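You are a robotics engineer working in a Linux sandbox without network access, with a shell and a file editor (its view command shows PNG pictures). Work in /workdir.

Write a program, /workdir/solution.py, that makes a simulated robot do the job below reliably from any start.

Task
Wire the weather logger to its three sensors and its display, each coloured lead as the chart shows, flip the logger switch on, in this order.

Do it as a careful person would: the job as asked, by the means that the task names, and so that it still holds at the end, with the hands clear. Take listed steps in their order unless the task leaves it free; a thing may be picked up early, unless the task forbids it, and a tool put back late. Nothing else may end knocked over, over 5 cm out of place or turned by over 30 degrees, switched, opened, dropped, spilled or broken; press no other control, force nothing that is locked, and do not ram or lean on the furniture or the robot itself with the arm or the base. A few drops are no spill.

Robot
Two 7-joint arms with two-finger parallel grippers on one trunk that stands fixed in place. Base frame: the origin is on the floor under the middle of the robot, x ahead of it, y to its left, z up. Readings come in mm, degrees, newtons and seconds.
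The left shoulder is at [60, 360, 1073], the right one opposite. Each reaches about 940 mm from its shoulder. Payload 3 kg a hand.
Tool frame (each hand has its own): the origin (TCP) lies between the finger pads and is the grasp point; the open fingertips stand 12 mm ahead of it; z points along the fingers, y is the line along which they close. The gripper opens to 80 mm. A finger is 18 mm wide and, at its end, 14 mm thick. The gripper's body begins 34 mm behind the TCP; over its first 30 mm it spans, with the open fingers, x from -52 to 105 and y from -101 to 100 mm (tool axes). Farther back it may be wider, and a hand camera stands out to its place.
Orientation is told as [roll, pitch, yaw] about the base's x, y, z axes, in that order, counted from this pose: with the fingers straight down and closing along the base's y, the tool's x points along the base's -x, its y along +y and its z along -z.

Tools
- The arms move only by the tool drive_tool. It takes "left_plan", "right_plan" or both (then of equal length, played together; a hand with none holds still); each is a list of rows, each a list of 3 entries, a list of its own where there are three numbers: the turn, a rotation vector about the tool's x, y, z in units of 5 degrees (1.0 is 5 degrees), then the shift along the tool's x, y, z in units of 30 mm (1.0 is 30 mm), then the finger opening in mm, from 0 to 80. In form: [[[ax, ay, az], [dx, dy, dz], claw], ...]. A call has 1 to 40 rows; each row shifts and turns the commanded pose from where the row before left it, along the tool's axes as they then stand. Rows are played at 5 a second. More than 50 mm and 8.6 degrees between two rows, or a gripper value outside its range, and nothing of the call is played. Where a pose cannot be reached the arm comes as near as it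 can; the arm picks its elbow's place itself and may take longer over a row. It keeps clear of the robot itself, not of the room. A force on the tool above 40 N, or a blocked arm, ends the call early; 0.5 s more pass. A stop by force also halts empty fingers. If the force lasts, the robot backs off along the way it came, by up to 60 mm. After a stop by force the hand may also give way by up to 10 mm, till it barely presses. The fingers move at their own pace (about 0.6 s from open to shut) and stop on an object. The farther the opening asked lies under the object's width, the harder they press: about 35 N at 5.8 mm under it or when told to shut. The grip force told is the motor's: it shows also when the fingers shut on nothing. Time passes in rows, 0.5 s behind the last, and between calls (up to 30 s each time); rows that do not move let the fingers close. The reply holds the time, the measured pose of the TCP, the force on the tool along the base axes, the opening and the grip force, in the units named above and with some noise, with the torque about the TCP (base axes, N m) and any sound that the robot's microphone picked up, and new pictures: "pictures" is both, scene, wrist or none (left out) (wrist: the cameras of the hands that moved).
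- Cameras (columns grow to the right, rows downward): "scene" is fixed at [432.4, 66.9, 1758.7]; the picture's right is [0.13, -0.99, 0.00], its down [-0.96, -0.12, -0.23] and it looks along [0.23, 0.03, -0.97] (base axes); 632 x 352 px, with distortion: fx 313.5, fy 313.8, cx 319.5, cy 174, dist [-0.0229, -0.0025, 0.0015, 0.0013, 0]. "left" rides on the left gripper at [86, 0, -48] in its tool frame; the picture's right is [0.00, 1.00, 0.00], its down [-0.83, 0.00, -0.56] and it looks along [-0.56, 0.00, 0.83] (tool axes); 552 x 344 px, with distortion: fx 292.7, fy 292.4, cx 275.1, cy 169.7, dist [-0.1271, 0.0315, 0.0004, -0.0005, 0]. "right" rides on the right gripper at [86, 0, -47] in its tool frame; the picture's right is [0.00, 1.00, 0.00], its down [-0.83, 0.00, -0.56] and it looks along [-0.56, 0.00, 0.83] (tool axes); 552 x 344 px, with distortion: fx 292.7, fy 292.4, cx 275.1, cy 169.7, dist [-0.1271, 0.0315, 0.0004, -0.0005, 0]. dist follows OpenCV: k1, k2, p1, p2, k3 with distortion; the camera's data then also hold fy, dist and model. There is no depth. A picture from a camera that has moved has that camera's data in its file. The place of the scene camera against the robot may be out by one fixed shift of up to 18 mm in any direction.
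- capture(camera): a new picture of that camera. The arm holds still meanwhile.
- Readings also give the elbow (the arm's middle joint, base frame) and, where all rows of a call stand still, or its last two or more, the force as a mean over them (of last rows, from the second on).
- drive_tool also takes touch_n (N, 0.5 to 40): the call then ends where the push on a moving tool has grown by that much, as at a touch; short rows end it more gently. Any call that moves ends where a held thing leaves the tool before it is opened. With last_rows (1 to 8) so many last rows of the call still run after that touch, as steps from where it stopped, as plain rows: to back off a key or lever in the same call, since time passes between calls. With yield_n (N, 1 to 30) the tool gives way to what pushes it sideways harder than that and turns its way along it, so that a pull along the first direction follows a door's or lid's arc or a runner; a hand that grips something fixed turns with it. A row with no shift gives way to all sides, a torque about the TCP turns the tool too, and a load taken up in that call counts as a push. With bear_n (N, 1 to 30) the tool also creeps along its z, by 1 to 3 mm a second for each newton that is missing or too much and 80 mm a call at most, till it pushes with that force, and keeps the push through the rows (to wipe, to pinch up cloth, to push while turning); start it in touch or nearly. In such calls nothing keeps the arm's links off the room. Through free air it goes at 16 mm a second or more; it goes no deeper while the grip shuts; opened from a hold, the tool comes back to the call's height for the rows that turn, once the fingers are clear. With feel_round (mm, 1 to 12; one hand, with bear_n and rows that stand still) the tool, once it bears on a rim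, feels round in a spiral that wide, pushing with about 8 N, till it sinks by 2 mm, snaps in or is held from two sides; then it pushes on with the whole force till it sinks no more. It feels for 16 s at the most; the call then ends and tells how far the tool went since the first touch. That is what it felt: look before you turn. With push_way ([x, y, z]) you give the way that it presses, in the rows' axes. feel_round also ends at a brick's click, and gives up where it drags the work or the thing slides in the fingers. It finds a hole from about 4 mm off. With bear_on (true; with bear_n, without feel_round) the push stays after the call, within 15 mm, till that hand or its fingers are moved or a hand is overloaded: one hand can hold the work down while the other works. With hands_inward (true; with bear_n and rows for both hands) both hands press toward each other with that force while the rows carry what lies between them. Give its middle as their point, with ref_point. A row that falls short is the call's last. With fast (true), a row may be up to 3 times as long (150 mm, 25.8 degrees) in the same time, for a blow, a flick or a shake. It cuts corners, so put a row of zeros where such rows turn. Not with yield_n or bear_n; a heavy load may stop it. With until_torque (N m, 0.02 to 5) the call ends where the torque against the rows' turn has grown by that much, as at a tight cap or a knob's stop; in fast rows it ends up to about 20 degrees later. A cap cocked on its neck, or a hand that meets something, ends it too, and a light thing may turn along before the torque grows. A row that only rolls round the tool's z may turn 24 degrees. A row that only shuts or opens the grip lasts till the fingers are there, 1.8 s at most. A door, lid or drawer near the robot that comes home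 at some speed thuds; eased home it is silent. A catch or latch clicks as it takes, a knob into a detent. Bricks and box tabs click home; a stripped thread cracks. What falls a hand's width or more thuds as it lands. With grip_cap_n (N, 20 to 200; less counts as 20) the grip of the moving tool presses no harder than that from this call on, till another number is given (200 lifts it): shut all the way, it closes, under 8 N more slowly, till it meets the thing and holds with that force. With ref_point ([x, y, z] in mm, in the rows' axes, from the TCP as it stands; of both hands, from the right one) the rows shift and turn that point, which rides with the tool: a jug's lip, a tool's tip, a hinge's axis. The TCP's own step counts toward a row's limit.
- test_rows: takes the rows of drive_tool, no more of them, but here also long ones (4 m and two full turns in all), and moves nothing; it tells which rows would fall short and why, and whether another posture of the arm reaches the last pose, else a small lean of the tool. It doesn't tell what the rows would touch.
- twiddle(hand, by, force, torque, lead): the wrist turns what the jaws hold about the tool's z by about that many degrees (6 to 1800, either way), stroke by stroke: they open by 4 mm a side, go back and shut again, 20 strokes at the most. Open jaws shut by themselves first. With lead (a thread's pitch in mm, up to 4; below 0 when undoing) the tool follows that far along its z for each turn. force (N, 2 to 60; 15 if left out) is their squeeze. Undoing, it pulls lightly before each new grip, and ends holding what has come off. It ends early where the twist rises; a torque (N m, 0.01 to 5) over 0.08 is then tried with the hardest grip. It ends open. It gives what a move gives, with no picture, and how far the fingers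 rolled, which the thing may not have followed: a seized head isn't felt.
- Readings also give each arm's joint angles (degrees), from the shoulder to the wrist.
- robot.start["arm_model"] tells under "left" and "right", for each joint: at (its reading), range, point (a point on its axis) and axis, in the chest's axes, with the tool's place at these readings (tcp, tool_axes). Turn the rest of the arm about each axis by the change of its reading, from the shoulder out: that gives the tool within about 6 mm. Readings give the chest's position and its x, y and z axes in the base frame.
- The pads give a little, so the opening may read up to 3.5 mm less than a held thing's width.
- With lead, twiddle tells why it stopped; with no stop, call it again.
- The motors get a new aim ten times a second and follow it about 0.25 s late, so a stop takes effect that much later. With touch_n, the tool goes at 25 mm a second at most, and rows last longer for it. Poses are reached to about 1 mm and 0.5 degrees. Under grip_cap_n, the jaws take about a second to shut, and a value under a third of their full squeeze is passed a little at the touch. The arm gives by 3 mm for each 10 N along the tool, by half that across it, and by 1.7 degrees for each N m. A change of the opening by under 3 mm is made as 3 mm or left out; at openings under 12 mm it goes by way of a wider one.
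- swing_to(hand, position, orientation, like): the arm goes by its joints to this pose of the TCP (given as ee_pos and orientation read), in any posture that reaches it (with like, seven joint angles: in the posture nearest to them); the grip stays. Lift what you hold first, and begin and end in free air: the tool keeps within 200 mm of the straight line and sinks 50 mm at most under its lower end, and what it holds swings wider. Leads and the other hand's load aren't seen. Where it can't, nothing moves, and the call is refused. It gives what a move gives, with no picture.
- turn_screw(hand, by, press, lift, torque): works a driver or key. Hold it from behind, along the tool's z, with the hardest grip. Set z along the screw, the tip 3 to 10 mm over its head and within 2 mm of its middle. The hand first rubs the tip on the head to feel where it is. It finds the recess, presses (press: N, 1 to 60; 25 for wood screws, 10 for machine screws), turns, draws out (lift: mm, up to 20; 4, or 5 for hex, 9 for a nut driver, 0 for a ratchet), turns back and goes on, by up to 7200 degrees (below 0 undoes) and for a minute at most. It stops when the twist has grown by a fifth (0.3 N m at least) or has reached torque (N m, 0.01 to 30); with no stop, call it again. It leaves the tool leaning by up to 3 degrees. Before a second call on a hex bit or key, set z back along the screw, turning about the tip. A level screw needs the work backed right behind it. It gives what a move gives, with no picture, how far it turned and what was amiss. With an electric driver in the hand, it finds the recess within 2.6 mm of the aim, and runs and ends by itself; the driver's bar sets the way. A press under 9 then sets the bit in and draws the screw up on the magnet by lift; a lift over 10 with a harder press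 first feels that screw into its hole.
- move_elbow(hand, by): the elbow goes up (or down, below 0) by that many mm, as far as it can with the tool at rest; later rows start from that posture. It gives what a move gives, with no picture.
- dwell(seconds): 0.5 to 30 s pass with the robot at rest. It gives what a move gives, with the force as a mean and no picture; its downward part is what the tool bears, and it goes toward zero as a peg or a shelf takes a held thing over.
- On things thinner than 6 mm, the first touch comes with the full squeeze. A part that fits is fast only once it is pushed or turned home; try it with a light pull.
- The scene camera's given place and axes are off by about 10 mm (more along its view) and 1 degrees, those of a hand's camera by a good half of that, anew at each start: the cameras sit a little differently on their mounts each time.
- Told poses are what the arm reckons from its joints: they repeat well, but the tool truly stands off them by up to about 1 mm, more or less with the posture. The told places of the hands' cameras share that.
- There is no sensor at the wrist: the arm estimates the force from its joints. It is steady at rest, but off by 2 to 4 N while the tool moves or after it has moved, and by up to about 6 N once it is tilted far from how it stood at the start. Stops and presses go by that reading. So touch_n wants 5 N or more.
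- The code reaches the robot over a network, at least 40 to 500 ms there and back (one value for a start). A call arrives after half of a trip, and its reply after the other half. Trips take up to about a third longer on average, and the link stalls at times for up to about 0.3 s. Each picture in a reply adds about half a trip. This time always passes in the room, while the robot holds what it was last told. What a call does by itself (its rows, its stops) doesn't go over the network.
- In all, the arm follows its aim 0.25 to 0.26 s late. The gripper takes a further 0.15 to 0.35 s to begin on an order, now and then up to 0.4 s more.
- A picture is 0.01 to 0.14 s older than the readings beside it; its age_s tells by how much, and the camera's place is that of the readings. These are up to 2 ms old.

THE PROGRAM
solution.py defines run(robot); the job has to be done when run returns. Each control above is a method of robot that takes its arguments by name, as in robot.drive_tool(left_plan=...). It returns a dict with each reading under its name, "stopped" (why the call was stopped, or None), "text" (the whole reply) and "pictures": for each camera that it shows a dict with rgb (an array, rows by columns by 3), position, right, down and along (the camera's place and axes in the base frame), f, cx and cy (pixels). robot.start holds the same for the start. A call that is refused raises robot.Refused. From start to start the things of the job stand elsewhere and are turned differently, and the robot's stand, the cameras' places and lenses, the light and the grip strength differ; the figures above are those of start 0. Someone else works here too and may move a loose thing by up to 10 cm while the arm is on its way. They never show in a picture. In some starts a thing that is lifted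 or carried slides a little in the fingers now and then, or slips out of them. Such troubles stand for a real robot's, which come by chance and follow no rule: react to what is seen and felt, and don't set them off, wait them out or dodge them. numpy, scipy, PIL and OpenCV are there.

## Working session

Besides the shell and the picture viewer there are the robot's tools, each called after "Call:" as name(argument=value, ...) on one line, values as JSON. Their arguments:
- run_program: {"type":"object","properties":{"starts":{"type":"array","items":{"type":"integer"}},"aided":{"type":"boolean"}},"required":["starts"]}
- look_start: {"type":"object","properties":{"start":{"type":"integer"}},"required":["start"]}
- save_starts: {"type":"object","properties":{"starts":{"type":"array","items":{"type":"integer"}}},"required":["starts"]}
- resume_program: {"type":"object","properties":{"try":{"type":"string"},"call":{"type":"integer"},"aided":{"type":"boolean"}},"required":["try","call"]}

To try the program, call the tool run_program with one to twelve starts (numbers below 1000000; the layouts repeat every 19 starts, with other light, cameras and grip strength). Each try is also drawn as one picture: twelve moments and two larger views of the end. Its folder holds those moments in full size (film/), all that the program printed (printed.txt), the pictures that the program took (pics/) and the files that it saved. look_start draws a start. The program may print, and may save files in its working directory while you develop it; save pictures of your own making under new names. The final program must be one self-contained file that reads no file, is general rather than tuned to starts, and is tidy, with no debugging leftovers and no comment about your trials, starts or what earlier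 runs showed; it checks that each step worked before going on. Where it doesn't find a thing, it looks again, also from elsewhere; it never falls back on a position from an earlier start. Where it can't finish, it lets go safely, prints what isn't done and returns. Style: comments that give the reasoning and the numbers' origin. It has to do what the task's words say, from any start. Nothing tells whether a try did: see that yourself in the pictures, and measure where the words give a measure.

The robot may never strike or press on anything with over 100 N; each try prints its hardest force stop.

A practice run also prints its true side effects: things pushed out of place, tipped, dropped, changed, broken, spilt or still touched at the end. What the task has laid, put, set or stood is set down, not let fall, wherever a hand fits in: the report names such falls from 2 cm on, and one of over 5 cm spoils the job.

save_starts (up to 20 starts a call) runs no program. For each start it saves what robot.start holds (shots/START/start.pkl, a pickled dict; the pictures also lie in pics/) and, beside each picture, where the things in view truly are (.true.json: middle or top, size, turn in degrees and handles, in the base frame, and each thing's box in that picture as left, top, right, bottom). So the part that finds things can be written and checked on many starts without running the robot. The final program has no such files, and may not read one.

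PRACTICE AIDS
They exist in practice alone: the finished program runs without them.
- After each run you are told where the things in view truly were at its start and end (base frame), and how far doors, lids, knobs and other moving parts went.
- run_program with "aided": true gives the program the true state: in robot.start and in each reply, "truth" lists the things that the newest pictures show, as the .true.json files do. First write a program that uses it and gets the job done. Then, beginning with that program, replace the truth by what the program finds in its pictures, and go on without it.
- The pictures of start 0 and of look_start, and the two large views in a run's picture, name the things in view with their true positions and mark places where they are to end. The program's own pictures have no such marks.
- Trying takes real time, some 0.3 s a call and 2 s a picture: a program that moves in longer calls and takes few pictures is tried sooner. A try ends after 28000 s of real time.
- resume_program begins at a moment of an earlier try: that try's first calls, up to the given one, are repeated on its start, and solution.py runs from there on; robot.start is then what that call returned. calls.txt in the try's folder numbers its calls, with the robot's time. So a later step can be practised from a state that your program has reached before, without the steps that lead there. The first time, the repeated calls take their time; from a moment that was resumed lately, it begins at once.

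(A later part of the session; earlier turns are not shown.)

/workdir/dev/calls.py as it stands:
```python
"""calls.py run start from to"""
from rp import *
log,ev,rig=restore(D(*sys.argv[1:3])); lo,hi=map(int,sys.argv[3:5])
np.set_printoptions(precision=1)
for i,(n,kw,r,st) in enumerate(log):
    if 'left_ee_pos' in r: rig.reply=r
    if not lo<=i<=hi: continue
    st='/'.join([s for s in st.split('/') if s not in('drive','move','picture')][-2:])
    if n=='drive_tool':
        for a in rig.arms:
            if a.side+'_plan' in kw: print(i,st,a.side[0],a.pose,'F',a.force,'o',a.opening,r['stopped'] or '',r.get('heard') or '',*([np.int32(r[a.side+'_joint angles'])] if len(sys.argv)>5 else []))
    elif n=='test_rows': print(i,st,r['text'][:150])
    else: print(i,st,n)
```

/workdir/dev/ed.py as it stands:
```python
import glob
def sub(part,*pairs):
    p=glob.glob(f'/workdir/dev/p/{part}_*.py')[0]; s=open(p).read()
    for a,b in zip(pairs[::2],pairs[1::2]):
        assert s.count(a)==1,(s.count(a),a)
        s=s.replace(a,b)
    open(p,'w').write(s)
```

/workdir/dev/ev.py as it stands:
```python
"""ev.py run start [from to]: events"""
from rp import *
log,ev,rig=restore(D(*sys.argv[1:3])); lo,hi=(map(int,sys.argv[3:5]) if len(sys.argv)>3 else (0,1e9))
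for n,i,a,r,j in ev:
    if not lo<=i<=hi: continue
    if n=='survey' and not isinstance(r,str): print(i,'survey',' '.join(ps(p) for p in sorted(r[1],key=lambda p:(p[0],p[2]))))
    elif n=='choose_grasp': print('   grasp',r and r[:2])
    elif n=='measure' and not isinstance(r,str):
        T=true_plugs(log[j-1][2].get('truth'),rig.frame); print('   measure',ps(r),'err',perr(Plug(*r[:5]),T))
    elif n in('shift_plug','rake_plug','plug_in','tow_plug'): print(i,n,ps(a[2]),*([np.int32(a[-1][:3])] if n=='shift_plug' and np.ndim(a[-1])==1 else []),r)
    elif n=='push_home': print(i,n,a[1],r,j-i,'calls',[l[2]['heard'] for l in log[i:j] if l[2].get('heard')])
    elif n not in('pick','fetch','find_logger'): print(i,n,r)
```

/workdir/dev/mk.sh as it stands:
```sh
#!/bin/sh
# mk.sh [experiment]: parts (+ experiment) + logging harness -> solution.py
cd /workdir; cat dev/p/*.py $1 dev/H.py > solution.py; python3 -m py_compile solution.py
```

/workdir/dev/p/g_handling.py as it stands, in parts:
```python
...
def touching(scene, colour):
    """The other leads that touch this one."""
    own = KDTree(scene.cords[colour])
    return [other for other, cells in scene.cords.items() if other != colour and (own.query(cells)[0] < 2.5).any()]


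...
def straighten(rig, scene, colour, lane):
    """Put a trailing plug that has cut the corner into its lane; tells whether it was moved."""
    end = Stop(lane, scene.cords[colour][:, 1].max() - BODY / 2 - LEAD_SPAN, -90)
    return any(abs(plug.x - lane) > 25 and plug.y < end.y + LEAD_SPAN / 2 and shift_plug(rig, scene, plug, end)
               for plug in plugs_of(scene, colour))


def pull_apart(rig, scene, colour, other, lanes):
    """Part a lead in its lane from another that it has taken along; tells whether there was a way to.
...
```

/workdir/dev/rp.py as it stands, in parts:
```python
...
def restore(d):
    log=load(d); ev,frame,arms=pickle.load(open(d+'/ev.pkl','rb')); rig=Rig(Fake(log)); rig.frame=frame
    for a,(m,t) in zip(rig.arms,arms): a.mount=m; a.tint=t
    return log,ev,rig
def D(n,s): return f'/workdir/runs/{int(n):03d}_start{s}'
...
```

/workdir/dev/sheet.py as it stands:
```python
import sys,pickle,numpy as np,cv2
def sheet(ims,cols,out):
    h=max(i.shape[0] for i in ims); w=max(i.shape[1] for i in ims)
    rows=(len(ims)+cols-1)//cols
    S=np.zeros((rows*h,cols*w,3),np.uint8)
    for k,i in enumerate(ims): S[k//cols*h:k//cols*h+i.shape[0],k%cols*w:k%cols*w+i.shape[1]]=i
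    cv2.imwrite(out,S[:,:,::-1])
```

View /workdir/runs/019_start97/film.png

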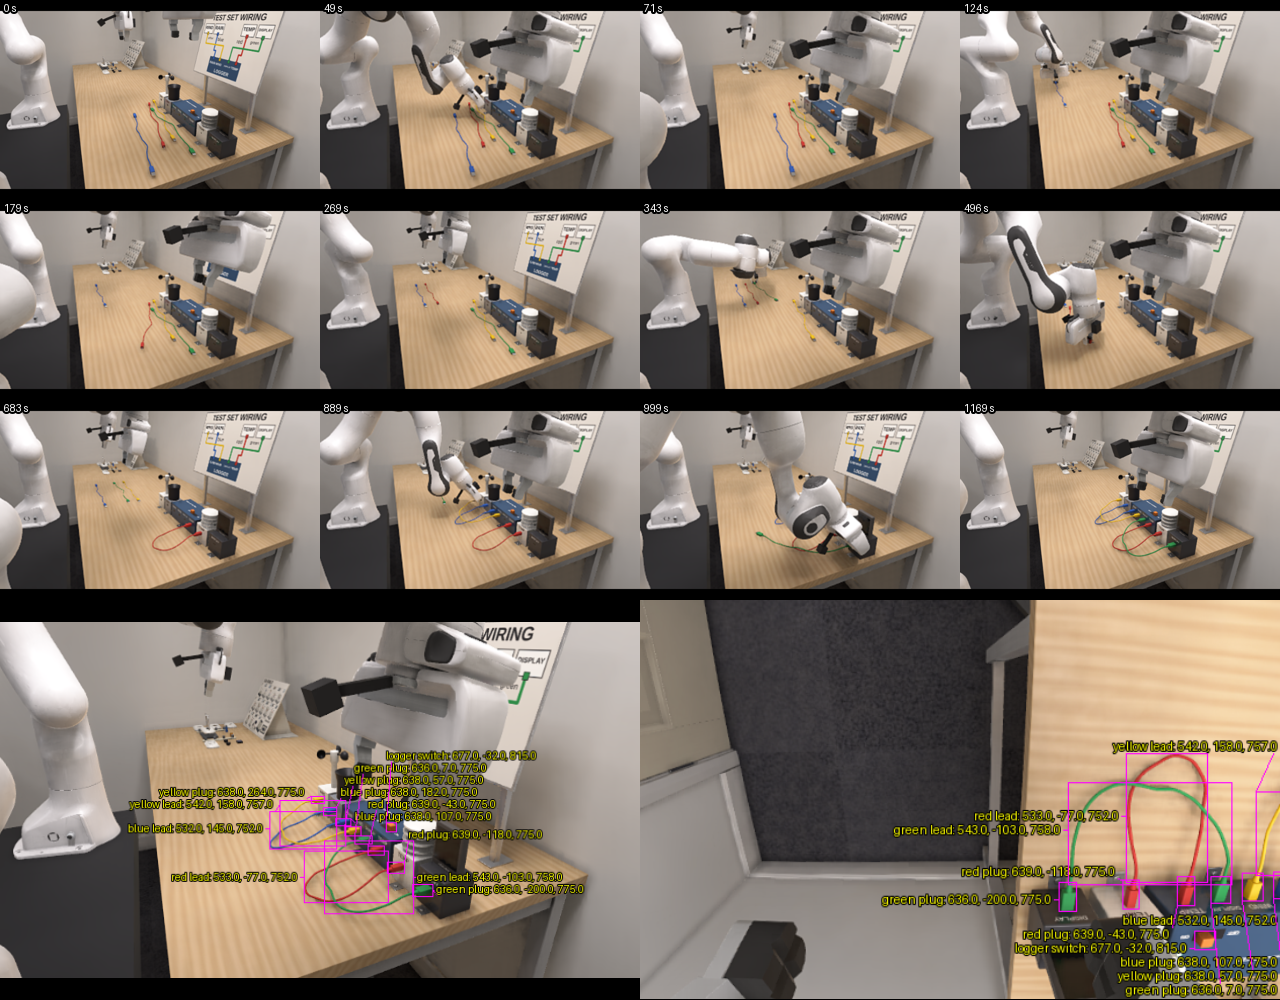

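```bash
cd /workdir && python3 - <<'E'
import os; os.chdir('dev'); import sys; sys.path.insert(0,'.')
from ed import sub
sub('g','''    return (any(straighten(rig, scene, colour, lanes[colour]) for colour in laid)
            or any(pull_apart(rig, scene, colour, other, lanes) for colour in laid for other in touching(scene, colour)))
''','''    if any(straighten(rig, scene, colour, lanes[colour]) for colour in laid):
        return True
    return any(pull_apart(rig, scene, colour, other, lanes) for colour in laid for other in touching(scene, colour))
''')
E
sh dev/mk.sh dev/F.py; awk 'length>120{print FILENAME": "FNR}' dev/p/*.py
```

```text
(no output)
```

Call:
run_program(starts=[133,137,139,140,142,144,145,151], aided=true)

```text
start 133: the program ran to its end; ended at 917 s after 422 calls; force stops 0; side effects: none; picture: runs/020_start133/film.png
truly, at the start (base frame, mm): blue lead middle [505.0, 144.0, 733.0]; blue plug middle [516.0, 347.0, 736.0], turned -2.0 degrees; blue plug middle [497.0, -60.0, 736.0], turned 178.0 degrees; red lead middle [529.0, 67.0, 733.0]; red plug middle [498.0, 269.0, 736.0], turned 14.0 degrees; red plug middle [549.0, -137.0, 736.0], turned -173.0 degrees; yellow lead middle [598.0, 55.0, 733.0]; yellow plug middle [601.0, 259.0, 736.0], turned -1.0 degrees; yellow plug middle [594.0, -148.0, 736.0], turned 179.0 degrees; green lead middle [654.0, 171.0, 733.0]; green plug middle [678.0, 371.0, 735.0], turned -7.0 degrees; green plug middle [629.0, -29.0, 735.0], turned 173.0 degrees; logger switch middle [727.0, 40.0, 815.0], slid to 0.0 (shut 0.0, open 22.0)
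truly, at the end (base frame, mm): blue lead middle [479.0, 660.0, 733.0]; blue plug middle [481.0, 863.0, 736.0], turned 0.0 degrees; blue plug middle [481.0, 457.0, 736.0], turned -178.0 degrees; red lead middle [575.0, -12.0, 744.0]; red plug middle [663.0, 5.0, 736.0], turned -127.0 degrees; red plug middle [689.0, -68.0, 775.0], turned -90.0 degrees; yellow lead middle [553.0, 659.0, 733.0]; yellow plug middle [550.0, 862.0, 736.0], turned 0.0 degrees; yellow plug middle [561.0, 456.0, 736.0], turned -178.0 degrees; green lead middle [618.0, 619.0, 733.0]; green plug middle [618.0, 820.0, 735.0], turned 0.0 degrees; green plug middle [617.0, 417.0, 735.0], turned -180.0 degrees; logger switch middle [727.0, 40.0, 815.0], slid to 0.0 (shut 0.0, open 22.0)
truly, parts that move: logger switch slides from 0 (shut) to 22 (open) mm: 0 at the start, 0 to 0 on the way, 0 at the end
INJECT carry red [-169, -211, 35, 0, -86] call 58
Setback: the red plug is not held by its sides (opening 0.0 mm)
INJECT carry red [-218, -202, 35, 0, -98] call 76
Setback: the red plug is not held by its sides (opening 0.0 mm)
INJECT carry yellow [-150, 321, 35, 0, 102] call 133
Setback: the yellow plug is not held by its sides (opening 0.0 mm)
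INJECT mouth red [-38, -74, 55, 32, 0] call 362
Setback: the red plug is not held by its sides (opening 0.0 mm)
Setback: no way to take the red plug
Setback: no way to take the red plug
Setback: no way to take the red plug
Setback: no way to take the red plug
Setback: no way to take the red plug
Setback: no way to take the red plug
Setback: no way to take the red plug
Setback: no way to take the red plug
Setback: no way to take the red plug
Setback: no way to take the red plug
Setback: no way to take the red plug
Not done: the red lead could not be wired. 1 of 8 plugs are home, and the logger is not on.

start 137: the program ran to its end; ended at 912 s after 354 calls; force stops 0; side effects: none; picture: runs/020_start137/film.png
truly, at the start (base frame, mm): blue lead middle [523.0, -38.0, 733.0]; blue plug middle [565.0, 161.0, 736.0], turned -12.0 degrees; blue plug middle [480.0, -237.0, 736.0], turned 168.0 degrees; red lead middle [615.0, -23.0, 733.0]; red plug middle [611.0, 181.0, 736.0], turned 1.0 degrees; red plug middle [618.0, -227.0, 736.0], turned -179.0 degrees; yellow lead middle [667.0, 74.0, 733.0]; yellow plug middle [692.0, 276.0, 736.0], turned -7.0 degrees; yellow plug middle [642.0, -127.0, 736.0], turned 173.0 degrees; green lead middle [688.0, -16.0, 733.0]; green plug middle [690.0, 186.0, 735.0], turned -1.0 degrees; green plug middle [684.0, -217.0, 735.0], turned 179.0 degrees; logger switch middle [777.0, -60.0, 815.0], slid to 0.0 (shut 0.0, open 22.0)
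truly, at the end (base frame, mm): blue lead middle [454.0, 559.0, 733.0]; blue plug middle [456.0, 763.0, 736.0], turned 0.0 degrees; blue plug middle [454.0, 356.0, 736.0], turned -178.0 degrees; red lead middle [643.0, -105.0, 744.0]; red plug middle [739.0, -168.0, 774.0], turned -90.0 degrees; red plug middle [712.0, -161.0, 736.0], turned -154.0 degrees; yellow lead middle [593.0, 561.0, 733.0]; yellow plug middle [596.0, 764.0, 736.0], turned 0.0 degrees; yellow plug middle [591.0, 357.0, 736.0], turned 179.0 degrees; green lead middle [672.0, 562.0, 733.0]; green plug middle [666.0, 763.0, 735.0], turned 0.0 degrees; green plug middle [680.0, 360.0, 735.0], turned -178.0 degrees; logger switch middle [777.0, -60.0, 815.0], slid to 0.0 (shut 0.0, open 22.0)
truly, parts that move: logger switch slides from 0 (shut) to 22 (open) mm: 0 at the start, 0 to 0 on the way, 0 at the end
INJECT carry red [-61, -150, 57, 32, 0] call 201
Setback: the red plug is not held by its sides (opening 0.0 mm)
INJECT mouth red [-39, -150, 56, 32, 0] call 248
Setback: the red plug is not held by its sides (opening 0.0 mm)
Setback: no way to take the red plug
Setback: no way to take the red plug
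Setback: no way to take the red plug
Setback: no way to take the red plug
Setback: no way to take the red plug
Setback: no way to take the red plug
Setback: no way to take the red plug
Not done: the red lead could not be wired. 1 of 8 plugs are home, and the logger is not on.

start 139: the program ran to its end; ended at 823 s after 362 calls; force stops 0; side effects: none; picture: runs/020_start139/film.png
truly, at the start (base frame, mm): blue lead middle [452.0, -60.0, 733.0]; blue plug middle [476.0, 142.0, 736.0], turned -7.0 degrees; blue plug middle [428.0, -262.0, 736.0], turned 173.0 degrees; red lead middle [529.0, -103.0, 733.0]; red plug middle [513.0, 99.0, 736.0], turned 1.0 degrees; red plug middle [541.0, -305.0, 736.0], turned -179.0 degrees; yellow lead middle [569.0, -12.0, 734.0]; yellow plug middle [557.0, 191.0, 736.0], turned -1.0 degrees; yellow plug middle [603.0, -212.0, 736.0], turned -166.0 degrees; green lead middle [587.0, -85.0, 733.0]; green plug middle [588.0, 117.0, 735.0], turned 0.0 degrees; green plug middle [585.0, -286.0, 735.0], turned 180.0 degrees; logger switch middle [677.0, -110.0, 815.0], slid to 0.0 (shut 0.0, open 22.0)
truly, at the end (base frame, mm): blue lead middle [521.0, 59.0, 744.0]; blue plug middle [611.0, 81.0, 737.0], turned -124.0 degrees; blue plug middle [638.0, 7.0, 775.0], turned -90.0 degrees; red lead middle [533.0, -179.0, 753.0]; red plug middle [639.0, -143.0, 775.0], turned -90.0 degrees; red plug middle [639.0, -218.0, 775.0], turned -90.0 degrees; yellow lead middle [504.0, 523.0, 733.0]; yellow plug middle [499.0, 725.0, 736.0], turned 2.0 degrees; yellow plug middle [499.0, 321.0, 736.0], turned 180.0 degrees; green lead middle [571.0, 511.0, 733.0]; green plug middle [568.0, 712.0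, 735.0], turned 0.0 degrees; green plug middle [576.0, 309.0, 735.0], turned -179.0 degrees; logger switch middle [677.0, -110.0, 815.0], slid to 0.0 (shut 0.0, open 22.0)
truly, parts that move: logger switch slides from 0 (shut) to 22 (open) mm: 0 at the start, 0 to 0 on the way, 0 at the end
INJECT mouth blue [-37, 149, 56, 32, 0] call 297
Setback: the blue plug is not held by its sides (opening 0.0 mm)
Setback: no way to take the blue plug
Setback: no way to take the blue plug
Setback: no way to take the blue plug
Setback: no way to take the blue plug
Setback: no way to take the blue plug
Setback: no way to take the blue plug
Setback: no way to take the blue plug
Setback: no way to take the blue plug
Setback: no way to take the blue plug
Setback: no way to take the blue plug
Setback: no way to take the blue plug
Setback: no way to take the blue plug
Not done: the blue lead could not be wired. 3 of 8 plugs are home, and the logger is not on.

start 140: the program ran to its end; ended at 1602 s after 673 calls; force stops 0; side effects: none; picture: runs/020_start140/film.png
truly, at the start (base frame, mm): blue lead middle [557.0, 76.0, 733.0]; blue plug middle [545.0, 279.0, 736.0], turned 3.0 degrees; blue plug middle [569.0, -127.0, 736.0], turned -177.0 degrees; red lead middle [599.0, 136.0, 733.0]; red plug middle [592.0, 340.0, 736.0], turned 2.0 degrees; red plug middle [606.0, -68.0, 736.0], turned -178.0 degrees; yellow lead middle [652.0, 96.0, 733.0]; yellow plug middle [652.0, 299.0, 736.0], turned 0.0 degrees; yellow plug middle [652.0, -107.0, 736.0], turned -180.0 degrees; green lead middle [691.0, 76.0, 733.0]; green plug middle [683.0, 277.0, 735.0], turned 2.0 degrees; green plug middle [697.0, -125.0, 735.0], turned -178.0 degrees; logger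 switch middle [777.0, 40.0, 815.0], slid to 0.0 (shut 0.0, open 22.0)
truly, at the end (base frame, mm): blue lead middle [632.0, 196.0, 753.0]; blue plug middle [738.0, 232.0, 775.0], turned -90.0 degrees; blue plug middle [738.0, 157.0, 775.0], turned -90.0 degrees; red lead middle [633.0, -27.0, 752.0]; red plug middle [739.0, 7.0, 775.0], turned -90.0 degrees; red plug middle [739.0, -68.0, 775.0], turned -90.0 degrees; yellow lead middle [642.0, 206.0, 758.0]; yellow plug middle [738.0, 314.0, 775.0], turned -90.0 degrees; yellow plug middle [738.0, 107.0, 775.0], turned -90.0 degrees; green lead middle [642.0, -53.0, 757.0]; green plug middle [736.0, 57.0, 774.0], turned -91.0 degrees; green plug middle [736.0, -150.0, 775.0], turned -90.0 degrees; logger switch middle [777.0, 18.0, 815.0], slid to 22.0 (shut 0.0, open 22.0)
truly, parts that move: logger switch slides from 0 (shut) to 22 (open) mm: 0 at the start, 0 to 22 on the way, 22 at the end
INJECT carry red [-239, -122, 55, 0, -17] call 196
Setback: the red plug is not held by its sides (opening 0.0 mm)
INJECT mouth red [-38, -149, 56, 31, 0] call 223
Setback: the red plug is not held by its sides (opening 0.0 mm)
INJECT carry red [-301, 172, 36, 0, 121] call 241
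Setback: the red plug is not held by its sides (opening 0.0 mm)
INJECT carry red [-309, 179, 36, 0, 126] call 260
Setback: the red plug is not held by its sides (opening 0.0 mm)
INJECT half in red [-27, -74, 55, 32, 0] call 341
Setback: the red plug is not held by its sides (opening 0.0 mm)
INJECT half in blue [-30, 74, 56, 31, 0] call 410
Setback: the blue plug is not held by its sides (opening 0.0 mm)
Done: all eight plugs are home and the logger is on.

start 142: the program ran to its end; ended at 1229 s after 589 calls; force stops 0; side effects: none; picture: runs/020_start142/film.png
truly, at the start (base frame, mm): blue lead middle [451.0, 134.0, 733.0]; blue plug middle [452.0, 337.0, 736.0], turned 0.0 degrees; blue plug middle [450.0, -70.0, 736.0], turned 180.0 degrees; red lead middle [507.0, 100.0, 733.0]; red plug middle [505.0, 304.0, 736.0], turned 0.0 degrees; red plug middle [509.0, -104.0, 736.0], turned -180.0 degrees; yellow lead middle [554.0, 66.0, 733.0]; yellow plug middle [560.0, 270.0, 736.0], turned -2.0 degrees; yellow plug middle [548.0, -137.0, 736.0], turned 178.0 degrees; green lead middle [595.0, 51.0, 733.0]; green plug middle [604.0, 252.0, 735.0], turned -3.0 degrees; green plug middle [585.0, -151.0, 735.0], turned 177.0 degrees; logger switch middle [677.0, 40.0, 815.0], slid to 0.0 (shut 0.0, open 22.0)
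truly, at the end (base frame, mm): blue lead middle [531.0, 196.0, 753.0]; blue plug middle [638.0, 232.0, 775.0], turned -91.0 degrees; blue plug middle [638.0, 157.0, 775.0], turned -90.0 degrees; red lead middle [533.0, -28.0, 753.0]; red plug middle [639.0, 7.0, 775.0], turned -90.0 degrees; red plug middle [639.0, -68.0, 775.0], turned -90.0 degrees; yellow lead middle [454.0, 138.0, 743.0]; yellow plug middle [377.0, 266.0, 736.0], turned -34.0 degrees; yellow plug middle [638.0, 107.0, 775.0], turned -90.0 degrees; green lead middle [576.0, 660.0, 733.0]; green plug middle [569.0, 861.0, 735.0], turned 0.0 degrees; green plug middle [585.0, 459.0, 735.0], turned -178.0 degrees; logger switch middle [677.0, 40.0, 815.0], slid to 0.0 (shut 0.0, open 22.0)
truly, parts that move: logger switch slides from 0 (shut) to 22 (open) mm: 0 at the start, 0 to 0 on the way, 0 at the end
INJECT mouth red [-39, -149, 55, 31, 0] call 241
Setback: the red plug is not held by its sides (opening 0.0 mm)
INJECT half in red [-27, -74, 55, 31, 0] call 317
Setback: the red plug is not held by its sides (opening 0.0 mm)
INJECT carry blue [-261, 243, 55, 0, -72] call 377
Setback: the blue plug is not held by its sides (opening 0.0 mm)
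INJECT carry yellow [-178, 231, 55, 11, 0] call 494
Setback: the yellow plug is not held by its sides (opening 0.0 mm)
Setback: no room for the fingers at the yellow plug
Setback: no room for the fingers at the yellow plug
INJECT mouth yellow [-38, 231, 55, 32, 0] call 565
Setback: the yellow plug is not held by its sides (opening 0.0 mm)
Not done: it found no way there; nothing moved. 5 of 8 plugs are home, and the logger is not on.

start 144: the program ran to its end; ended at 1616 s after 764 calls; force stops 0; side effects: none; picture: runs/020_start144/film.png
truly, at the start (base frame, mm): blue lead middle [450.0, 0.0, 733.0]; blue plug middle [437.0, 203.0, 736.0], turned 4.0 degrees; blue plug middle [463.0, -203.0, 736.0], turned -176.0 degrees; red lead middle [515.0, -4.0, 733.0]; red plug middle [493.0, 199.0, 736.0], turned 6.0 degrees; red plug middle [537.0, -207.0, 736.0], turned -174.0 degrees; yellow lead middle [633.0, 130.0, 736.0]; yellow plug middle [640.0, 334.0, 736.0], turned 0.0 degrees; yellow plug middle [635.0, -73.0, 736.0], turned -175.0 degrees; green lead middle [613.0, 33.0, 734.0]; green plug middle [601.0, 232.0, 735.0], turned 1.0 degrees; green plug middle [605.0, -167.0, 735.0], turned 171.0 degrees; logger switch middle [677.0, -10.0, 815.0], slid to 0.0 (shut 0.0, open 22.0)
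truly, at the end (base frame, mm): blue lead middle [532.0, 145.0, 752.0]; blue plug middle [638.0, 182.0, 775.0], turned -90.0 degrees; blue plug middle [638.0, 107.0, 775.0], turned -89.0 degrees; red lead middle [534.0, -77.0, 752.0]; red plug middle [639.0, -43.0, 775.0], turned -90.0 degrees; red plug middle [639.0, -118.0, 775.0], turned -90.0 degrees; yellow lead middle [541.0, 159.0, 757.0]; yellow plug middle [638.0, 264.0, 775.0], turned -90.0 degrees; yellow plug middle [638.0, 57.0, 775.0], turned -90.0 degrees; green lead middle [543.0, -103.0, 758.0]; green plug middle [636.0, 7.0, 775.0], turned -90.0 degrees; green plug middle [637.0, -200.0, 775.0], turned -90.0 degrees; logger switch middle [677.0, -32.0, 815.0], slid to 22.0 (shut 0.0, open 22.0)
truly, parts that move: logger switch slides from 0 (shut) to 22 (open) mm: 0 at the start, 0 to 22 on the way, 22 at the end
INJECT carry red [-79, -75, 56, 31, 0] call 279
Setback: the red plug is not held by its sides (opening 0.0 mm)
INJECT half in blue [-27, 74, 55, 32, 0] call 344
Setback: the blue plug is not held by its sides (opening 0.0 mm)
INJECT carry blue [-242, 203, 56, 0, 34] call 409
Setback: the blue plug is not held by its sides (opening 0.0 mm)
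INJECT carry blue [-273, 211, 56, 0, 79] call 433
Setback: the blue plug is not held by its sides (opening 0.0 mm)
INJECT carry blue [-59, 150, 55, 32, 0] call 458
Setback: the blue plug is not held by its sides (opening 0.0 mm)
INJECT carry yellow [-225, 238, 56, 0, 5] call 583
Setback: the yellow plug is not held by its sides (opening 0.0 mm)
Done: all eight plugs are home and the logger is on.

start 145: the program ran to its end; ended at 1289 s after 492 calls; force stops 0; side effects: none; picture: runs/020_start145/film.png
truly, at the start (base frame, mm): blue lead middle [442.0, 8.0, 733.0]; blue plug middle [425.0, 211.0, 736.0], turned 5.0 degrees; blue plug middle [460.0, -195.0, 736.0], turned -175.0 degrees; red lead middle [567.0, 60.0, 733.0]; red plug middle [517.0, 257.0, 736.0], turned 16.0 degrees; red plug middle [610.0, -139.0, 736.0], turned -166.0 degrees; yellow lead middle [591.0, 96.0, 736.0]; yellow plug middle [576.0, 296.0, 736.0], turned 11.0 degrees; yellow plug middle [565.0, -102.0, 736.0], turned 171.0 degrees; green lead middle [602.0, -11.0, 733.0]; green plug middle [600.0, 191.0, 735.0], turned 0.0 degrees; green plug middle [602.0, -212.0, 735.0], turned -180.0 degrees; logger switch middle [677.0, -10.0, 815.0], slid to 0.0 (shut 0.0, open 22.0)
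truly, at the end (base frame, mm): blue lead middle [364.0, 610.0, 733.0]; blue plug middle [359.0, 813.0, 736.0], turned 0.0 degrees; blue plug middle [377.0, 407.0, 736.0], turned -175.0 degrees; red lead middle [436.0, 618.0, 733.0]; red plug middle [429.0, 416.0, 736.0], turned 178.0 degrees; yellow lead middle [501.0, 610.0, 733.0]; yellow plug middle [498.0, 813.0, 736.0], turned 0.0 degrees; yellow plug middle [507.0, 407.0, 736.0], turned -178.0 degrees; green lead middle [528.0, 40.0, 733.0]; green plug middle [500.0, -97.0, 735.0], turned -169.0 degrees; green plug middle [635.0, -13.0, 735.0], turned -165.0 degrees; logger switch middle [677.0, -10.0, 815.0], slid to 0.0 (shut 0.0, open 22.0)
truly, parts that move: logger switch slides from 0 (shut) to 22 (open) mm: 0 at the start, 0 to 0 on the way, 0 at the end
Setback: no way to move the leads in front of the devices
Setback: no way to move the leads in front of the devices
Setback: no way to move the leads in front of the devices
Setback: no way to move the leads in front of the devices
Setback: no way to move the leads in front of the devices
Setback: no way to move the leads in front of the devices
Setback: no way to move the leads in front of the devices
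Setback: no way to move the leads in front of the devices
Setback: no way to move the leads in front of the devices
Setback: no way to move the leads in front of the devices
Setback: no way to move the leads in front of the devices
Setback: no way to move the leads in front of the devices
Setback: no way to move the leads in front of the devices
Setback: no way to move the leads in front of the devices
Setback: no way to move the leads in front of the devices
Setback: no way to move the leads in front of the devices
Setback: no way to move the leads in front of the devices
Setback: no way to move the leads in front of the devices
Setback: no way to move the leads in front of the devices
Setback: no way to move the leads in front of the devices
Setback: no way to move the leads in front of the devices
Setback: no way to move the leads in front of the devices
Setback: no way to move the leads in front of the devices
Setback: no way to move the leads in front of the devices
Setback: no way to move the leads in front of the devices
Not done: the leads could not be laid aside. 0 of 8 plugs are home, and the logger is not on.

start 151: the program ran to its end; ended at 1124 s after 466 calls; force stops 0; side effects: none; picture: runs/020_start151/film.png
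truly, at the start (base frame, mm): blue lead middle [442.0, 63.0, 733.0]; blue plug middle [448.0, 267.0, 736.0], turned -2.0 degrees; blue plug middle [436.0, -140.0, 736.0], turned 178.0 degrees; red lead middle [501.0, 17.0, 734.0]; red plug middle [518.0, 220.0, 736.0], turned -5.0 degrees; red plug middle [485.0, -186.0, 736.0], turned 176.0 degrees; yellow lead middle [517.0, 86.0, 733.0]; yellow plug middle [507.0, 289.0, 736.0], turned 2.0 degrees; yellow plug middle [526.0, -117.0, 736.0], turned -177.0 degrees; green lead middle [590.0, 10.0, 733.0]; green plug middle [586.0, 211.0, 735.0], turned 1.0 degrees; green plug middle [594.0, -192.0, 735.0], turned -179.0 degrees; logger switch middle [677.0, -10.0, 815.0], slid to 0.0 (shut 0.0, open 22.0)
truly, at the end (base frame, mm): blue lead middle [519.0, 158.0, 743.0]; blue plug middle [603.0, 174.0, 736.0], turned -128.0 degrees; blue plug middle [638.0, 107.0, 775.0], turned -89.0 degrees; red lead middle [533.0, -76.0, 753.0]; red plug middle [639.0, -43.0, 775.0], turned -90.0 degrees; red plug middle [639.0, -118.0, 775.0], turned -90.0 degrees; yellow lead middle [411.0, 476.0, 733.0]; yellow plug middle [419.0, 680.0, 736.0], turned -2.0 degrees; yellow plug middle [403.0, 273.0, 736.0], turned 180.0 degrees; green lead middle [575.0, 611.0, 733.0]; green plug middle [570.0, 813.0, 735.0], turned 0.0 degrees; green plug middle [585.0, 410.0, 735.0], turned -178.0 degrees; logger switch middle [677.0, -10.0, 815.0], slid to 0.0 (shut 0.0, open 22.0)
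truly, parts that move: logger switch slides from 0 (shut) to 22 (open) mm: 0 at the start, 0 to 0 on the way, 0 at the end
INJECT carry yellow [-220, 365, 36, 0, 88] call 106
Setback: the yellow plug is not held by its sides (opening 0.0 mm)
INJECT carry yellow [-218, 468, 36, 0, 93] call 158
Setback: the yellow plug is not held by its sides (opening 0.0 mm)
INJECT mouth blue [-38, 149, 56, 32, 0] call 406
Setback: the blue plug is not held by its sides (opening 0.0 mm)
Setback: no way to take the blue plug
Setback: no way to take the blue plug
Setback: no way to take the blue plug
Setback: no way to take the blue plug
Setback: no way to take the blue plug
Setback: no way to take the blue plug
Setback: no way to take the blue plug
Setback: no way to take the blue plug
Setback: no way to take the blue plug
Setback: no way to take the blue plug
Setback: no way to take the blue plug
Not done: the blue lead could not be wired. 3 of 8 plugs are home, and the logger is not on.
```

```bash
cd /workdir; cat dev/e.sh; sed -n 40,80p dev/rp.py; cat dev/top2.py; sh dev/e.sh 20 145 | head -70
```

```text
#!/bin/sh
# e.sh run start [lo hi]: short events
python3 /workdir/dev/ev.py "$@" 2>&1 | grep -v '^   grasp\|measure [a-z](\| False$' | uniq -f1 | cut -c1-170
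    t=min(T,key=lambda t:np.hypot(t.x-p.x,t.y-p.y)); d=np.array([p.x-t.x,p.y-t.y])
    return np.array([d@direction(t.heading),d@direction(t.heading+90),p.z-t.z,wrapped(p.heading-t.heading)])
def crop(v,p,r=40,k=4,mask=True):
    c=v.project(np.array(p[1:4])); M=np.float32([[k,0,(r-c[0])*k],[0,k,(r-c[1])*k]])
    im=cv2.warpAffine(np.clip(v.rgb,0,255).astype(np.uint8),M,(2*r*k,2*r*k),flags=cv2.INTER_CUBIC)
    if mask:
        m=cv2.warpAffine(np.float32(colour_mask(v.rgb,p.colour)),M,(2*r*k,2*r*k))>.5
        im[m&~ndimage.binary_erosion(m)]=(255,0,255)
    for part in plug_parts(p.colour):
        o=outline(v,apply(plug_matrix(p),part)); cv2.polylines(im,[np.int32((o-c+r)*k+.5)],True,(255,255,255),1)
    return im[::-1,::-1]
np.set_printoptions(suppress=True,precision=2,linewidth=200)
def restore(d):
    log=load(d); ev,frame,arms=pickle.load(open(d+'/ev.pkl','rb')); rig=Rig(Fake(log)); rig.frame=frame
    for a,(m,t) in zip(rig.arms,arms): a.mount=m; a.tint=t
    return log,ev,rig
def D(n,s): return f'/workdir/runs/{int(n):03d}_start{s}'
def ps(p): return f"{p[0][0]}({p[1]:.0f},{p[2]:.0f},{p[4]:.0f})"
def tile(ims,n):
    ims=list(ims)+[0*ims[0]]*(-len(ims)%n); return np.vstack([np.hstack(ims[i:i+n]) for i in range(0,len(ims),n)])
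def save(ims,n,name='a',k=1): cv2.imwrite(f'/workdir/dev/{name}.png',cv2.resize(tile(ims,n),None,fx=k,fy=k,interpolation=cv2.INTER_AREA)[...,::-1])
def view_at(run,s,i):
    log,ev,rig=restore(D(run,s)); return [v for v in views(log,rig) if v.i>=i][0]
"""top2.py run:start:lo:hi ...: small bird's-eye maps of all surveys in the range"""
from rp import *
ims=[]; G=grid(np.arange(70,-380,-2.2),np.arange(870,-290,-2.2),[2])
for arg in sys.argv[1:]:
    run,s,lo,hi=map(int,arg.split(':')); log,ev,rig=restore(D(run,s)); V=views(log,rig,'survey')
    for n,i,*_ in ev:
        if n=='survey' and lo<=i<=hi:
            a,b=[v for v in V if v.i>=i][:2]
            im=np.uint8(np.clip(np.nan_to_num(np.where((G[...,1]>250)[...,None],a.sample(G),b.sample(G))),0,255)); cv2.putText(im,f'{s}:{i}',(5,20),0,.6,(255,255,255),2); ims.append(im)
save(ims,3)
48 survey b(-190,-222,-85) b(-224,179,94) g(-47,-241,-89) g(-46,162,80) r(-38,-166,-76) r(-131,226,105) y(-84,-129,-98) y(-73,259,100)
53 shift_plug b(-224,179,94) [-290  780   90] True
67 survey b(-273,378,-85) b(-290,779,89) g(-48,-241,-90) g(-46,162,80) r(-38,-166,-75) r(-131,227,105) y(-84,-128,-99) y(-73,260,101)
72 shift_plug y(-73,260,101) [-150  780   90] True
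86 survey b(-273,377,-85) b(-290,778,89) g(-47,-241,-90) g(-48,161,90) r(-38,-166,-75) r(-131,226,105) y(-148,378,-89) y(-151,777,90)
91 shift_plug r(-131,226,105) [-220  780   90] True
106 survey b(-273,377,-86) b(-289,779,89) g(-70,-59,-80) g(-161,332,108) r(-171,380,-82) r(-221,778,90) y(-153,411,-100) y(-152,807,88)
111 pull_apart True
111 shift_plug y(-153,411,-100) [-150 -130  -90] True
124 survey b(-273,377,-85) b(-290,779,89) g(-70,-58,-79) g(-161,332,108) r(-170,379,-83) r(-221,778,91) y(-149,-128,-90) y(-133,269,86)
129 survey b(-273,378,-85) b(-290,779,89) g(-70,-58,-80) g(-162,332,108) r(-171,379,-83) r(-221,778,90) y(-150,-128,-90) y(-134,269,86)
134 shift_plug r(-171,379,-83) [-220  386  -90] True
146 survey b(-273,377,-85) b(-290,778,89) g(-70,-58,-80) g(-161,332,108) r(-220,385,-93) r(-222,786,94) y(-149,-128,-90) y(-133,269,87)
151 shift_plug y(-133,269,87) [-150  780   90] True
166 survey b(-273,377,-85) b(-290,778,89) g(-82,28,-83) g(-161,419,118) r(-221,385,-93) r(-222,785,93) y(-152,376,-102) y(-149,777,90)
171 pull_apart True
171 shift_plug g(-161,419,118) [-150 -130  -90] True
188 survey b(-273,377,-85) b(-289,778,89) g(-149,-128,-85) g(-29,-66,-99) r(-220,386,-93) r(-222,786,94) y(-116,22,-81) y(-150,418,92)
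199 shift_plug y(-150,418,92) [-150  780   90] True
218 survey b(-273,377,-85) b(-289,778,89) g(-149,-128,-77) g(-13,-44,-73) r(-220,386,-94) r(-222,786,94) y(-142,377,-89) y(-151,777,89)
229 survey b(-273,377,-85) b(-289,779,89) g(-149,-127,-77) g(-13,-43,-72) r(-221,386,-93) r(-222,786,94) y(-142,377,-88) y(-151,777,89)
240 survey b(-273,377,-85) b(-290,779,89) g(-149,-127,-77) g(-12,-44,-72) r(-220,386,-93) r(-222,786,93) y(-142,378,-89) y(-151,778,91)
251 survey b(-273,378,-85) b(-289,779,89) g(-149,-127,-77) g(-13,-43,-73) r(-220,386,-93) r(-222,786,94) y(-142,377,-88) y(-151,778,91)
262 survey b(-273,378,-85) b(-289,779,89) g(-149,-127,-77) g(-13,-44,-74) r(-221,386,-93) r(-222,786,94) y(-143,378,-88) y(-151,778,90)
273 survey b(-273,377,-85) b(-289,779,90) g(-149,-128,-77) g(-13,-44,-74) r(-221,385,-93) r(-222,787,94) y(-143,377,-90) y(-151,777,91)
284 survey b(-273,377,-85) b(-289,778,89) g(-149,-127,-77) g(-13,-43,-73) r(-220,386,-93) r(-222,786,93) y(-142,377,-89) y(-151,777,90)
295 survey b(-273,378,-86) b(-290,778,89) g(-149,-127,-77) g(-13,-43,-73) r(-220,386,-93) r(-223,785,94) y(-142,377,-89) y(-152,777,91)
306 survey b(-273,377,-85) b(-290,779,89) g(-149,-127,-77) g(-12,-44,-73) r(-220,386,-93) r(-222,786,94) y(-142,377,-88) y(-151,778,90)
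317 survey b(-273,377,-85) b(-290,779,89) g(-152,-127,-77) g(-17,-43,-73) r(-220,386,-93) r(-223,786,94) y(-142,377,-88) y(-151,778,90)
328 survey b(-273,377,-85) b(-289,779,89) g(-150,-128,-77) g(-14,-44,-73) r(-220,386,-93) r(-222,786,94) y(-142,377,-88) y(-151,778,90)
339 survey b(-273,377,-85) b(-290,779,89) g(-149,-128,-77) g(-13,-44,-73) r(-220,386,-94) r(-222,786,94) y(-142,377,-90) y(-151,778,90)
350 survey b(-273,377,-85) b(-289,779,90) g(-149,-128,-77) g(-13,-44,-73) r(-220,385,-94) r(-221,786,94) y(-142,377,-89) y(-150,778,91)
361 survey b(-273,377,-86) b(-290,778,90) g(-149,-128,-77) g(-13,-44,-74) r(-220,386,-93) r(-222,786,93) y(-142,378,-90) y(-151,777,91)
372 survey b(-273,377,-85) b(-289,779,89) g(-149,-127,-77) g(-13,-44,-73) r(-221,385,-93) r(-221,786,94) y(-143,377,-89) y(-150,778,90)
383 survey b(-273,378,-85) b(-290,779,90) g(-149,-128,-77) g(-13,-45,-74) r(-221,386,-93) r(-222,787,94) y(-142,377,-88) y(-151,778,90)
394 survey b(-273,377,-85) b(-290,778,89) g(-149,-128,-77) g(-13,-44,-73) r(-220,386,-93) r(-222,786,94) y(-143,377,-90) y(-151,777,90)
405 survey b(-273,378,-85) b(-290,778,89) g(-149,-128,-77) g(-13,-44,-73) r(-220,386,-93) r(-222,785,94) y(-142,377,-88) y(-151,777,89)
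416 survey b(-273,377,-86) b(-290,779,89) g(-149,-127,-77) g(-13,-44,-73) r(-221,385,-94) r(-222,787,94) y(-142,377,-89) y(-151,778,90)
427 survey b(-273,377,-86) b(-289,779,90) g(-149,-128,-77) g(-13,-44,-73) r(-220,386,-93) r(-222,786,94) y(-142,377,-89) y(-150,778,90)
438 survey b(-272,378,-85) b(-290,778,89) g(-150,-128,-77) g(-14,-44,-73) r(-220,386,-94) r(-222,786,93) y(-142,377,-89) y(-151,777,90)
449 survey b(-273,377,-85) b(-290,779,89) g(-149,-128,-77) g(-14,-43,-73) r(-221,386,-93) r(-222,786,94) y(-142,377,-88) y(-151,778,89)
460 survey b(-273,378,-85) b(-289,779,89) g(-149,-127,-77) g(-13,-44,-73) r(-221,386,-93) r(-222,786,94) y(-143,378,-90) y(-151,778,90)
471 survey b(-273,377,-85) b(-290,779,90) g(-150,-127,-77) g(-14,-43,-73) r(-221,385,-93) r(-222,786,93) y(-142,377,-88) y(-151,778,91)
482 survey b(-273,377,-86) b(-289,779,89) g(-149,-128,-77) g(-13,-44,-74) r(-221,386,-93) r(-222,787,94) y(-143,377,-89) y(-151,778,90)
```

```bash
cd /workdir/dev && python3 top2.py 20:145:48:48 20:145:86:106 20:145:146:218
```

```text
(no output)
```

View /workdir/dev/a.png

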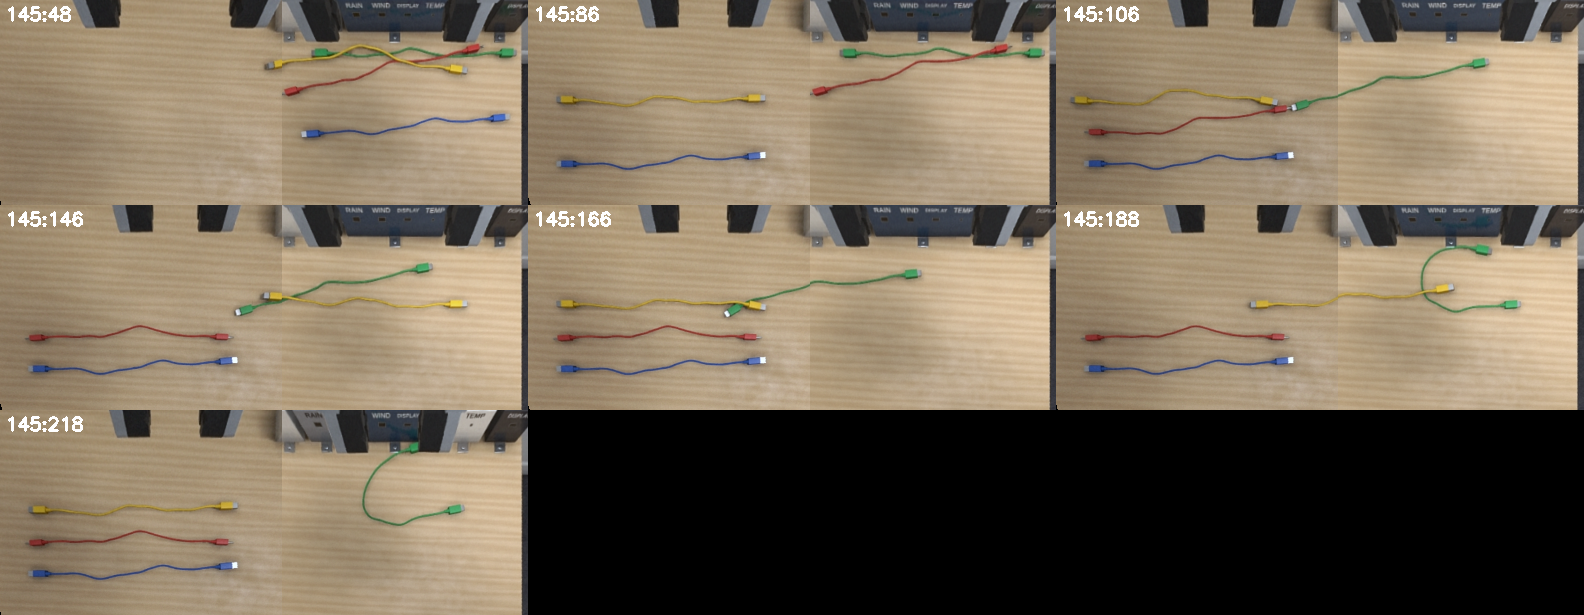

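```bash
cd /workdir && python3 - <<'E'
import sys; sys.path.insert(0,'dev')
from rp import *
log,ev,rig=restore(D(20,145))
for i in range(223,230): print(i,log[i][0],list(log[i][1]),log[i][3][-70:],log[i][2]['text'][:200].replace('\n',' ') if log[i][0]=='test_rows' else '')
E
sh dev/e.sh 20 142 480 600; python3 dev/calls.py 20 142 500 530 j | cut -c1-190;  python3 dev/calls.py 20 142 572 590 j | cut -c1-190
```

```text
223 drive_tool ['left_plan'] clear_front/survey/travel/move/drive 
224 capture ['camera'] clear_front/survey/look/picture 
225 drive_tool ['left_plan'] clear_front/survey/rest/move/drive 
226 drive_tool ['right_plan'] clear_front/survey/travel/move/drive 
227 capture ['camera'] clear_front/survey/look/picture 
228 drive_tool ['right_plan'] clear_front/survey/rest/move/drive 
229 drive_tool ['left_plan'] clear_front/survey/travel/move/drive 
480 plug_in y(-249,312,112) EXC the yellow plug is not held by its sides (opening 0.0 mm)
500 survey g(-64,376,-88) g(-80,781,89) y(-176,241,25)
505 plug_in y(-176,241,25) EXC no room for the fingers at the yellow plug
513 survey g(-64,377,-87) g(-80,781,90) y(-177,241,25)
518 plug_in y(-177,241,25) EXC no room for the fingers at the yellow plug
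526 survey g(-64,376,-88) g(-79,781,88) y(-177,241,24)
531 shift_plug y(-177,241,24) [-270  185   95] True
544 survey g(-64,377,-87) g(-80,781,89) y(-304,180,76)
549 plug_in y(-304,180,76) EXC the yellow plug is not held by its sides (opening 0.0 mm)
564 push_home yellow EXC the yellow plug is not held by its sides (opening 0.0 mm) 4 calls []
571 survey g(-64,376,-86) g(-79,781,89) y(-41,227,-18)
576 shift_plug y(-41,227,-18) [-270  185   95] True
500 survey/travel l [-240.   499.6  320.2  -14.8   -0.1] F [ 0.3 -1.7 -0.1] o 0.0   [-12 -14 -15 135 -11  72 -22]
501 survey/look capture
502 survey/travel r [-239.4   -0.5  320.3  -15.1    0.1] F [-0.9 -0.2 -1.9] o 24.0   [ 23  10  26 108   7  72  46]
503 survey/look capture
504 survey/rest r [-201.5 -370.3  319.7  -15.1    0.1] F [-1.3  0.9  0. ] o 24.0   [  4 -16   4 137   3  73   7]
505 way_in/reaches every row is in reach
506 pick/travel l [-183.6  238.    96.    -0.1   25.1] F [ 1.4 -1.4 -0.6] o 26.0   [ -1   8   6 154  -3  17  33]
507 measure/look capture
508 plug_in/pick l [-183.1  237.6   42.7   31.6   24. ] F [ 1.9 -3.5 -1.5] o 26.0   [ 61  39 -42 161   0 -32  54]
509 plug_in/pick l [-183.1  237.4   41.5   31.6   24. ] F [ 1.  -4.2 -1.5] o 26.0   [ 60  40 -42 161   0 -32  54]
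510 wire_lead/attempt l [-208.7  226.1  225.2   31.6   24. ] F [ 2.2 -4.4 -2.8] o 26.0   [ 145   33 -117  170   36    6   17]
511 attempt/rest l [-240.2  499.9  319.3  -14.8    0.2] F [-0.1  0.2 -1.4] o 26.0   [ 110   18 -141  135    3   71  -35]
512 rest/swing swing_to
513 survey/travel l [-240.   499.7  319.6  -15.     0.2] F [-0.8 -0.2 -2.8] o 26.0   [-12 -14 -16 135 -11  72 -22]
514 survey/look capture
515 survey/travel r [-237.7    0.1  318.5  -14.8   -0.2] F [-0.2 -0.3 -1.3] o 24.0   [ 23  10  26 108   6  72  47]
516 survey/look capture
517 survey/rest r [-201.  -370.3  319.6  -14.9   -0.1] F [-0.4  2.3 -2. ] o 24.0   [  4 -16   5 137   4  73   7]
518 way_in/reaches every row is in reach
519 pick/travel l [-184.8  238.7   96.2    0.1   24.5] F [-0.2 -2.5 -0.7] o 21.1   [ -1   8   6 154  -3  17  33]
520 measure/look capture
521 plug_in/pick l [-182.2  237.3   42.1   31.8   24.4] F [ 0.5 -3.3 -1.3] o 21.1   [ 61  40 -42 161   0 -32  56]
522 plug_in/pick l [-182.2  237.3   41.2   31.7   24.4] F [ 0.9 -3.6 -1.2] o 21.1   [ 61  40 -42 160   0 -32  56]
523 wire_lead/attempt l [-208.3  225.5  225.1   31.8   24.4] F [ 3.3 -2.8 -3.5] o 21.1   [ 145   32 -117  170   35    6   18]
524 attempt/rest l [-240.4  499.9  320.   -14.9   -0.2] F [ 0.4 -1.4 -1.2] o 21.1   [ 106   19 -138  135    4   71  -36]
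525 rest/swing swing_to
526 survey/travel l [-240.2  500.1  320.   -14.7   -0.4] F [-1.1 -1.7 -3.5] o 21.1   [-11 -14 -16 135 -11  72 -23]
527 survey/look capture
528 survey/travel r [-240.3   -0.8  319.1  -14.9   -0.1] F [-0.4  1.2  0.5] o 24.0   [ 23  10  26 108   7  71  46]
529 survey/look capture
530 survey/rest r [-199.  -370.2  320.9  -15.1   -0.2] F [-1.1  0.4 -1.2] o 24.0   [  3 -15   5 136   3  74   7]
572 survey/look capture
573 survey/travel r [-240.7    0.   321.7  -14.8   -0.1] F [-0.4 -1.2 -0.9] o 24.0   [ 23  10  26 108   7  71  47]
574 survey/look capture
575 survey/rest r [-198.4 -369.6  319.   -15.     0.1] F [-0.4  1.  -1.5] o 24.0   [  3 -15   5 136   3  73   7]
576 way_in/reaches left hand would fall short: row 9 (row 9: joint 5, 6 at its end (1 is at the shoulder); short by 23.0 mm and 12.0 degrees; another posture of the arm 
577 way_in/reaches every row is in reach
578 pick/travel l [-52.1 231.3  94.7  29.9 -18.2] F [ 1.2 -1.1 -1. ] o 26.0   [-22  27  26 143   7 -17 -27]
579 measure/look capture
580 shift_plug/pick l [-39.1 227.5  41.2  30.2 -19.8] F [ 4.1 -0.9 -1.2] o 26.0   [-19  38  23 137   5 -22 -29]
581 shift_plug/pick l [-38.4 228.3  17.4  29.7 -19.8] F [ 3.1 -1.3 -0.3] o 26.0   [-18  42  21 135   5 -23 -30]
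582 pick/grip l [-38.4 228.2  17.5  29.7 -19.8] F [ 3.  -1.7  0.1] o 13.4   [-18  42  21 135   5 -23 -30]
583 carry/carry l [-41.7 227.6  38.6  30.2 -18.6] F [ 2.5 -2.4 -2. ] o 13.3   [-17  38  21 138   6 -23 -28]
584 carry/carry l [-269.6  185.6   39.7   30.2   94.8] F [ 1.  -3.1 -1.7] o 13.3   [112  59 -62 151  57  42  89]
585 shift_plug/put_down l [-269.6  185.1   17.3   29.7   95.1] F [-2.5 -2.8  2.5] o 13.3   [109  60 -58 149  60  40  88]
586 put_down/grip l [-269.6  185.1   17.4   29.7   95.1] F [-1.9 -2.6  1.1] o 22.3   [109  60 -58 149  60  40  88]
587 shift_plug/put_down l [-269.7  185.7   47.1   29.7   95.1] F [ 1.5 -1.1 -1.8] o 22.3   [113  58 -64 151  56  43  89]
588 attempt/rest l [-238.7  498.2  321.4  -15.    -0.3] F [-0.2 -3.8 -0.4] o 22.3   [ 108   18 -139  135    3   71  -35]
```

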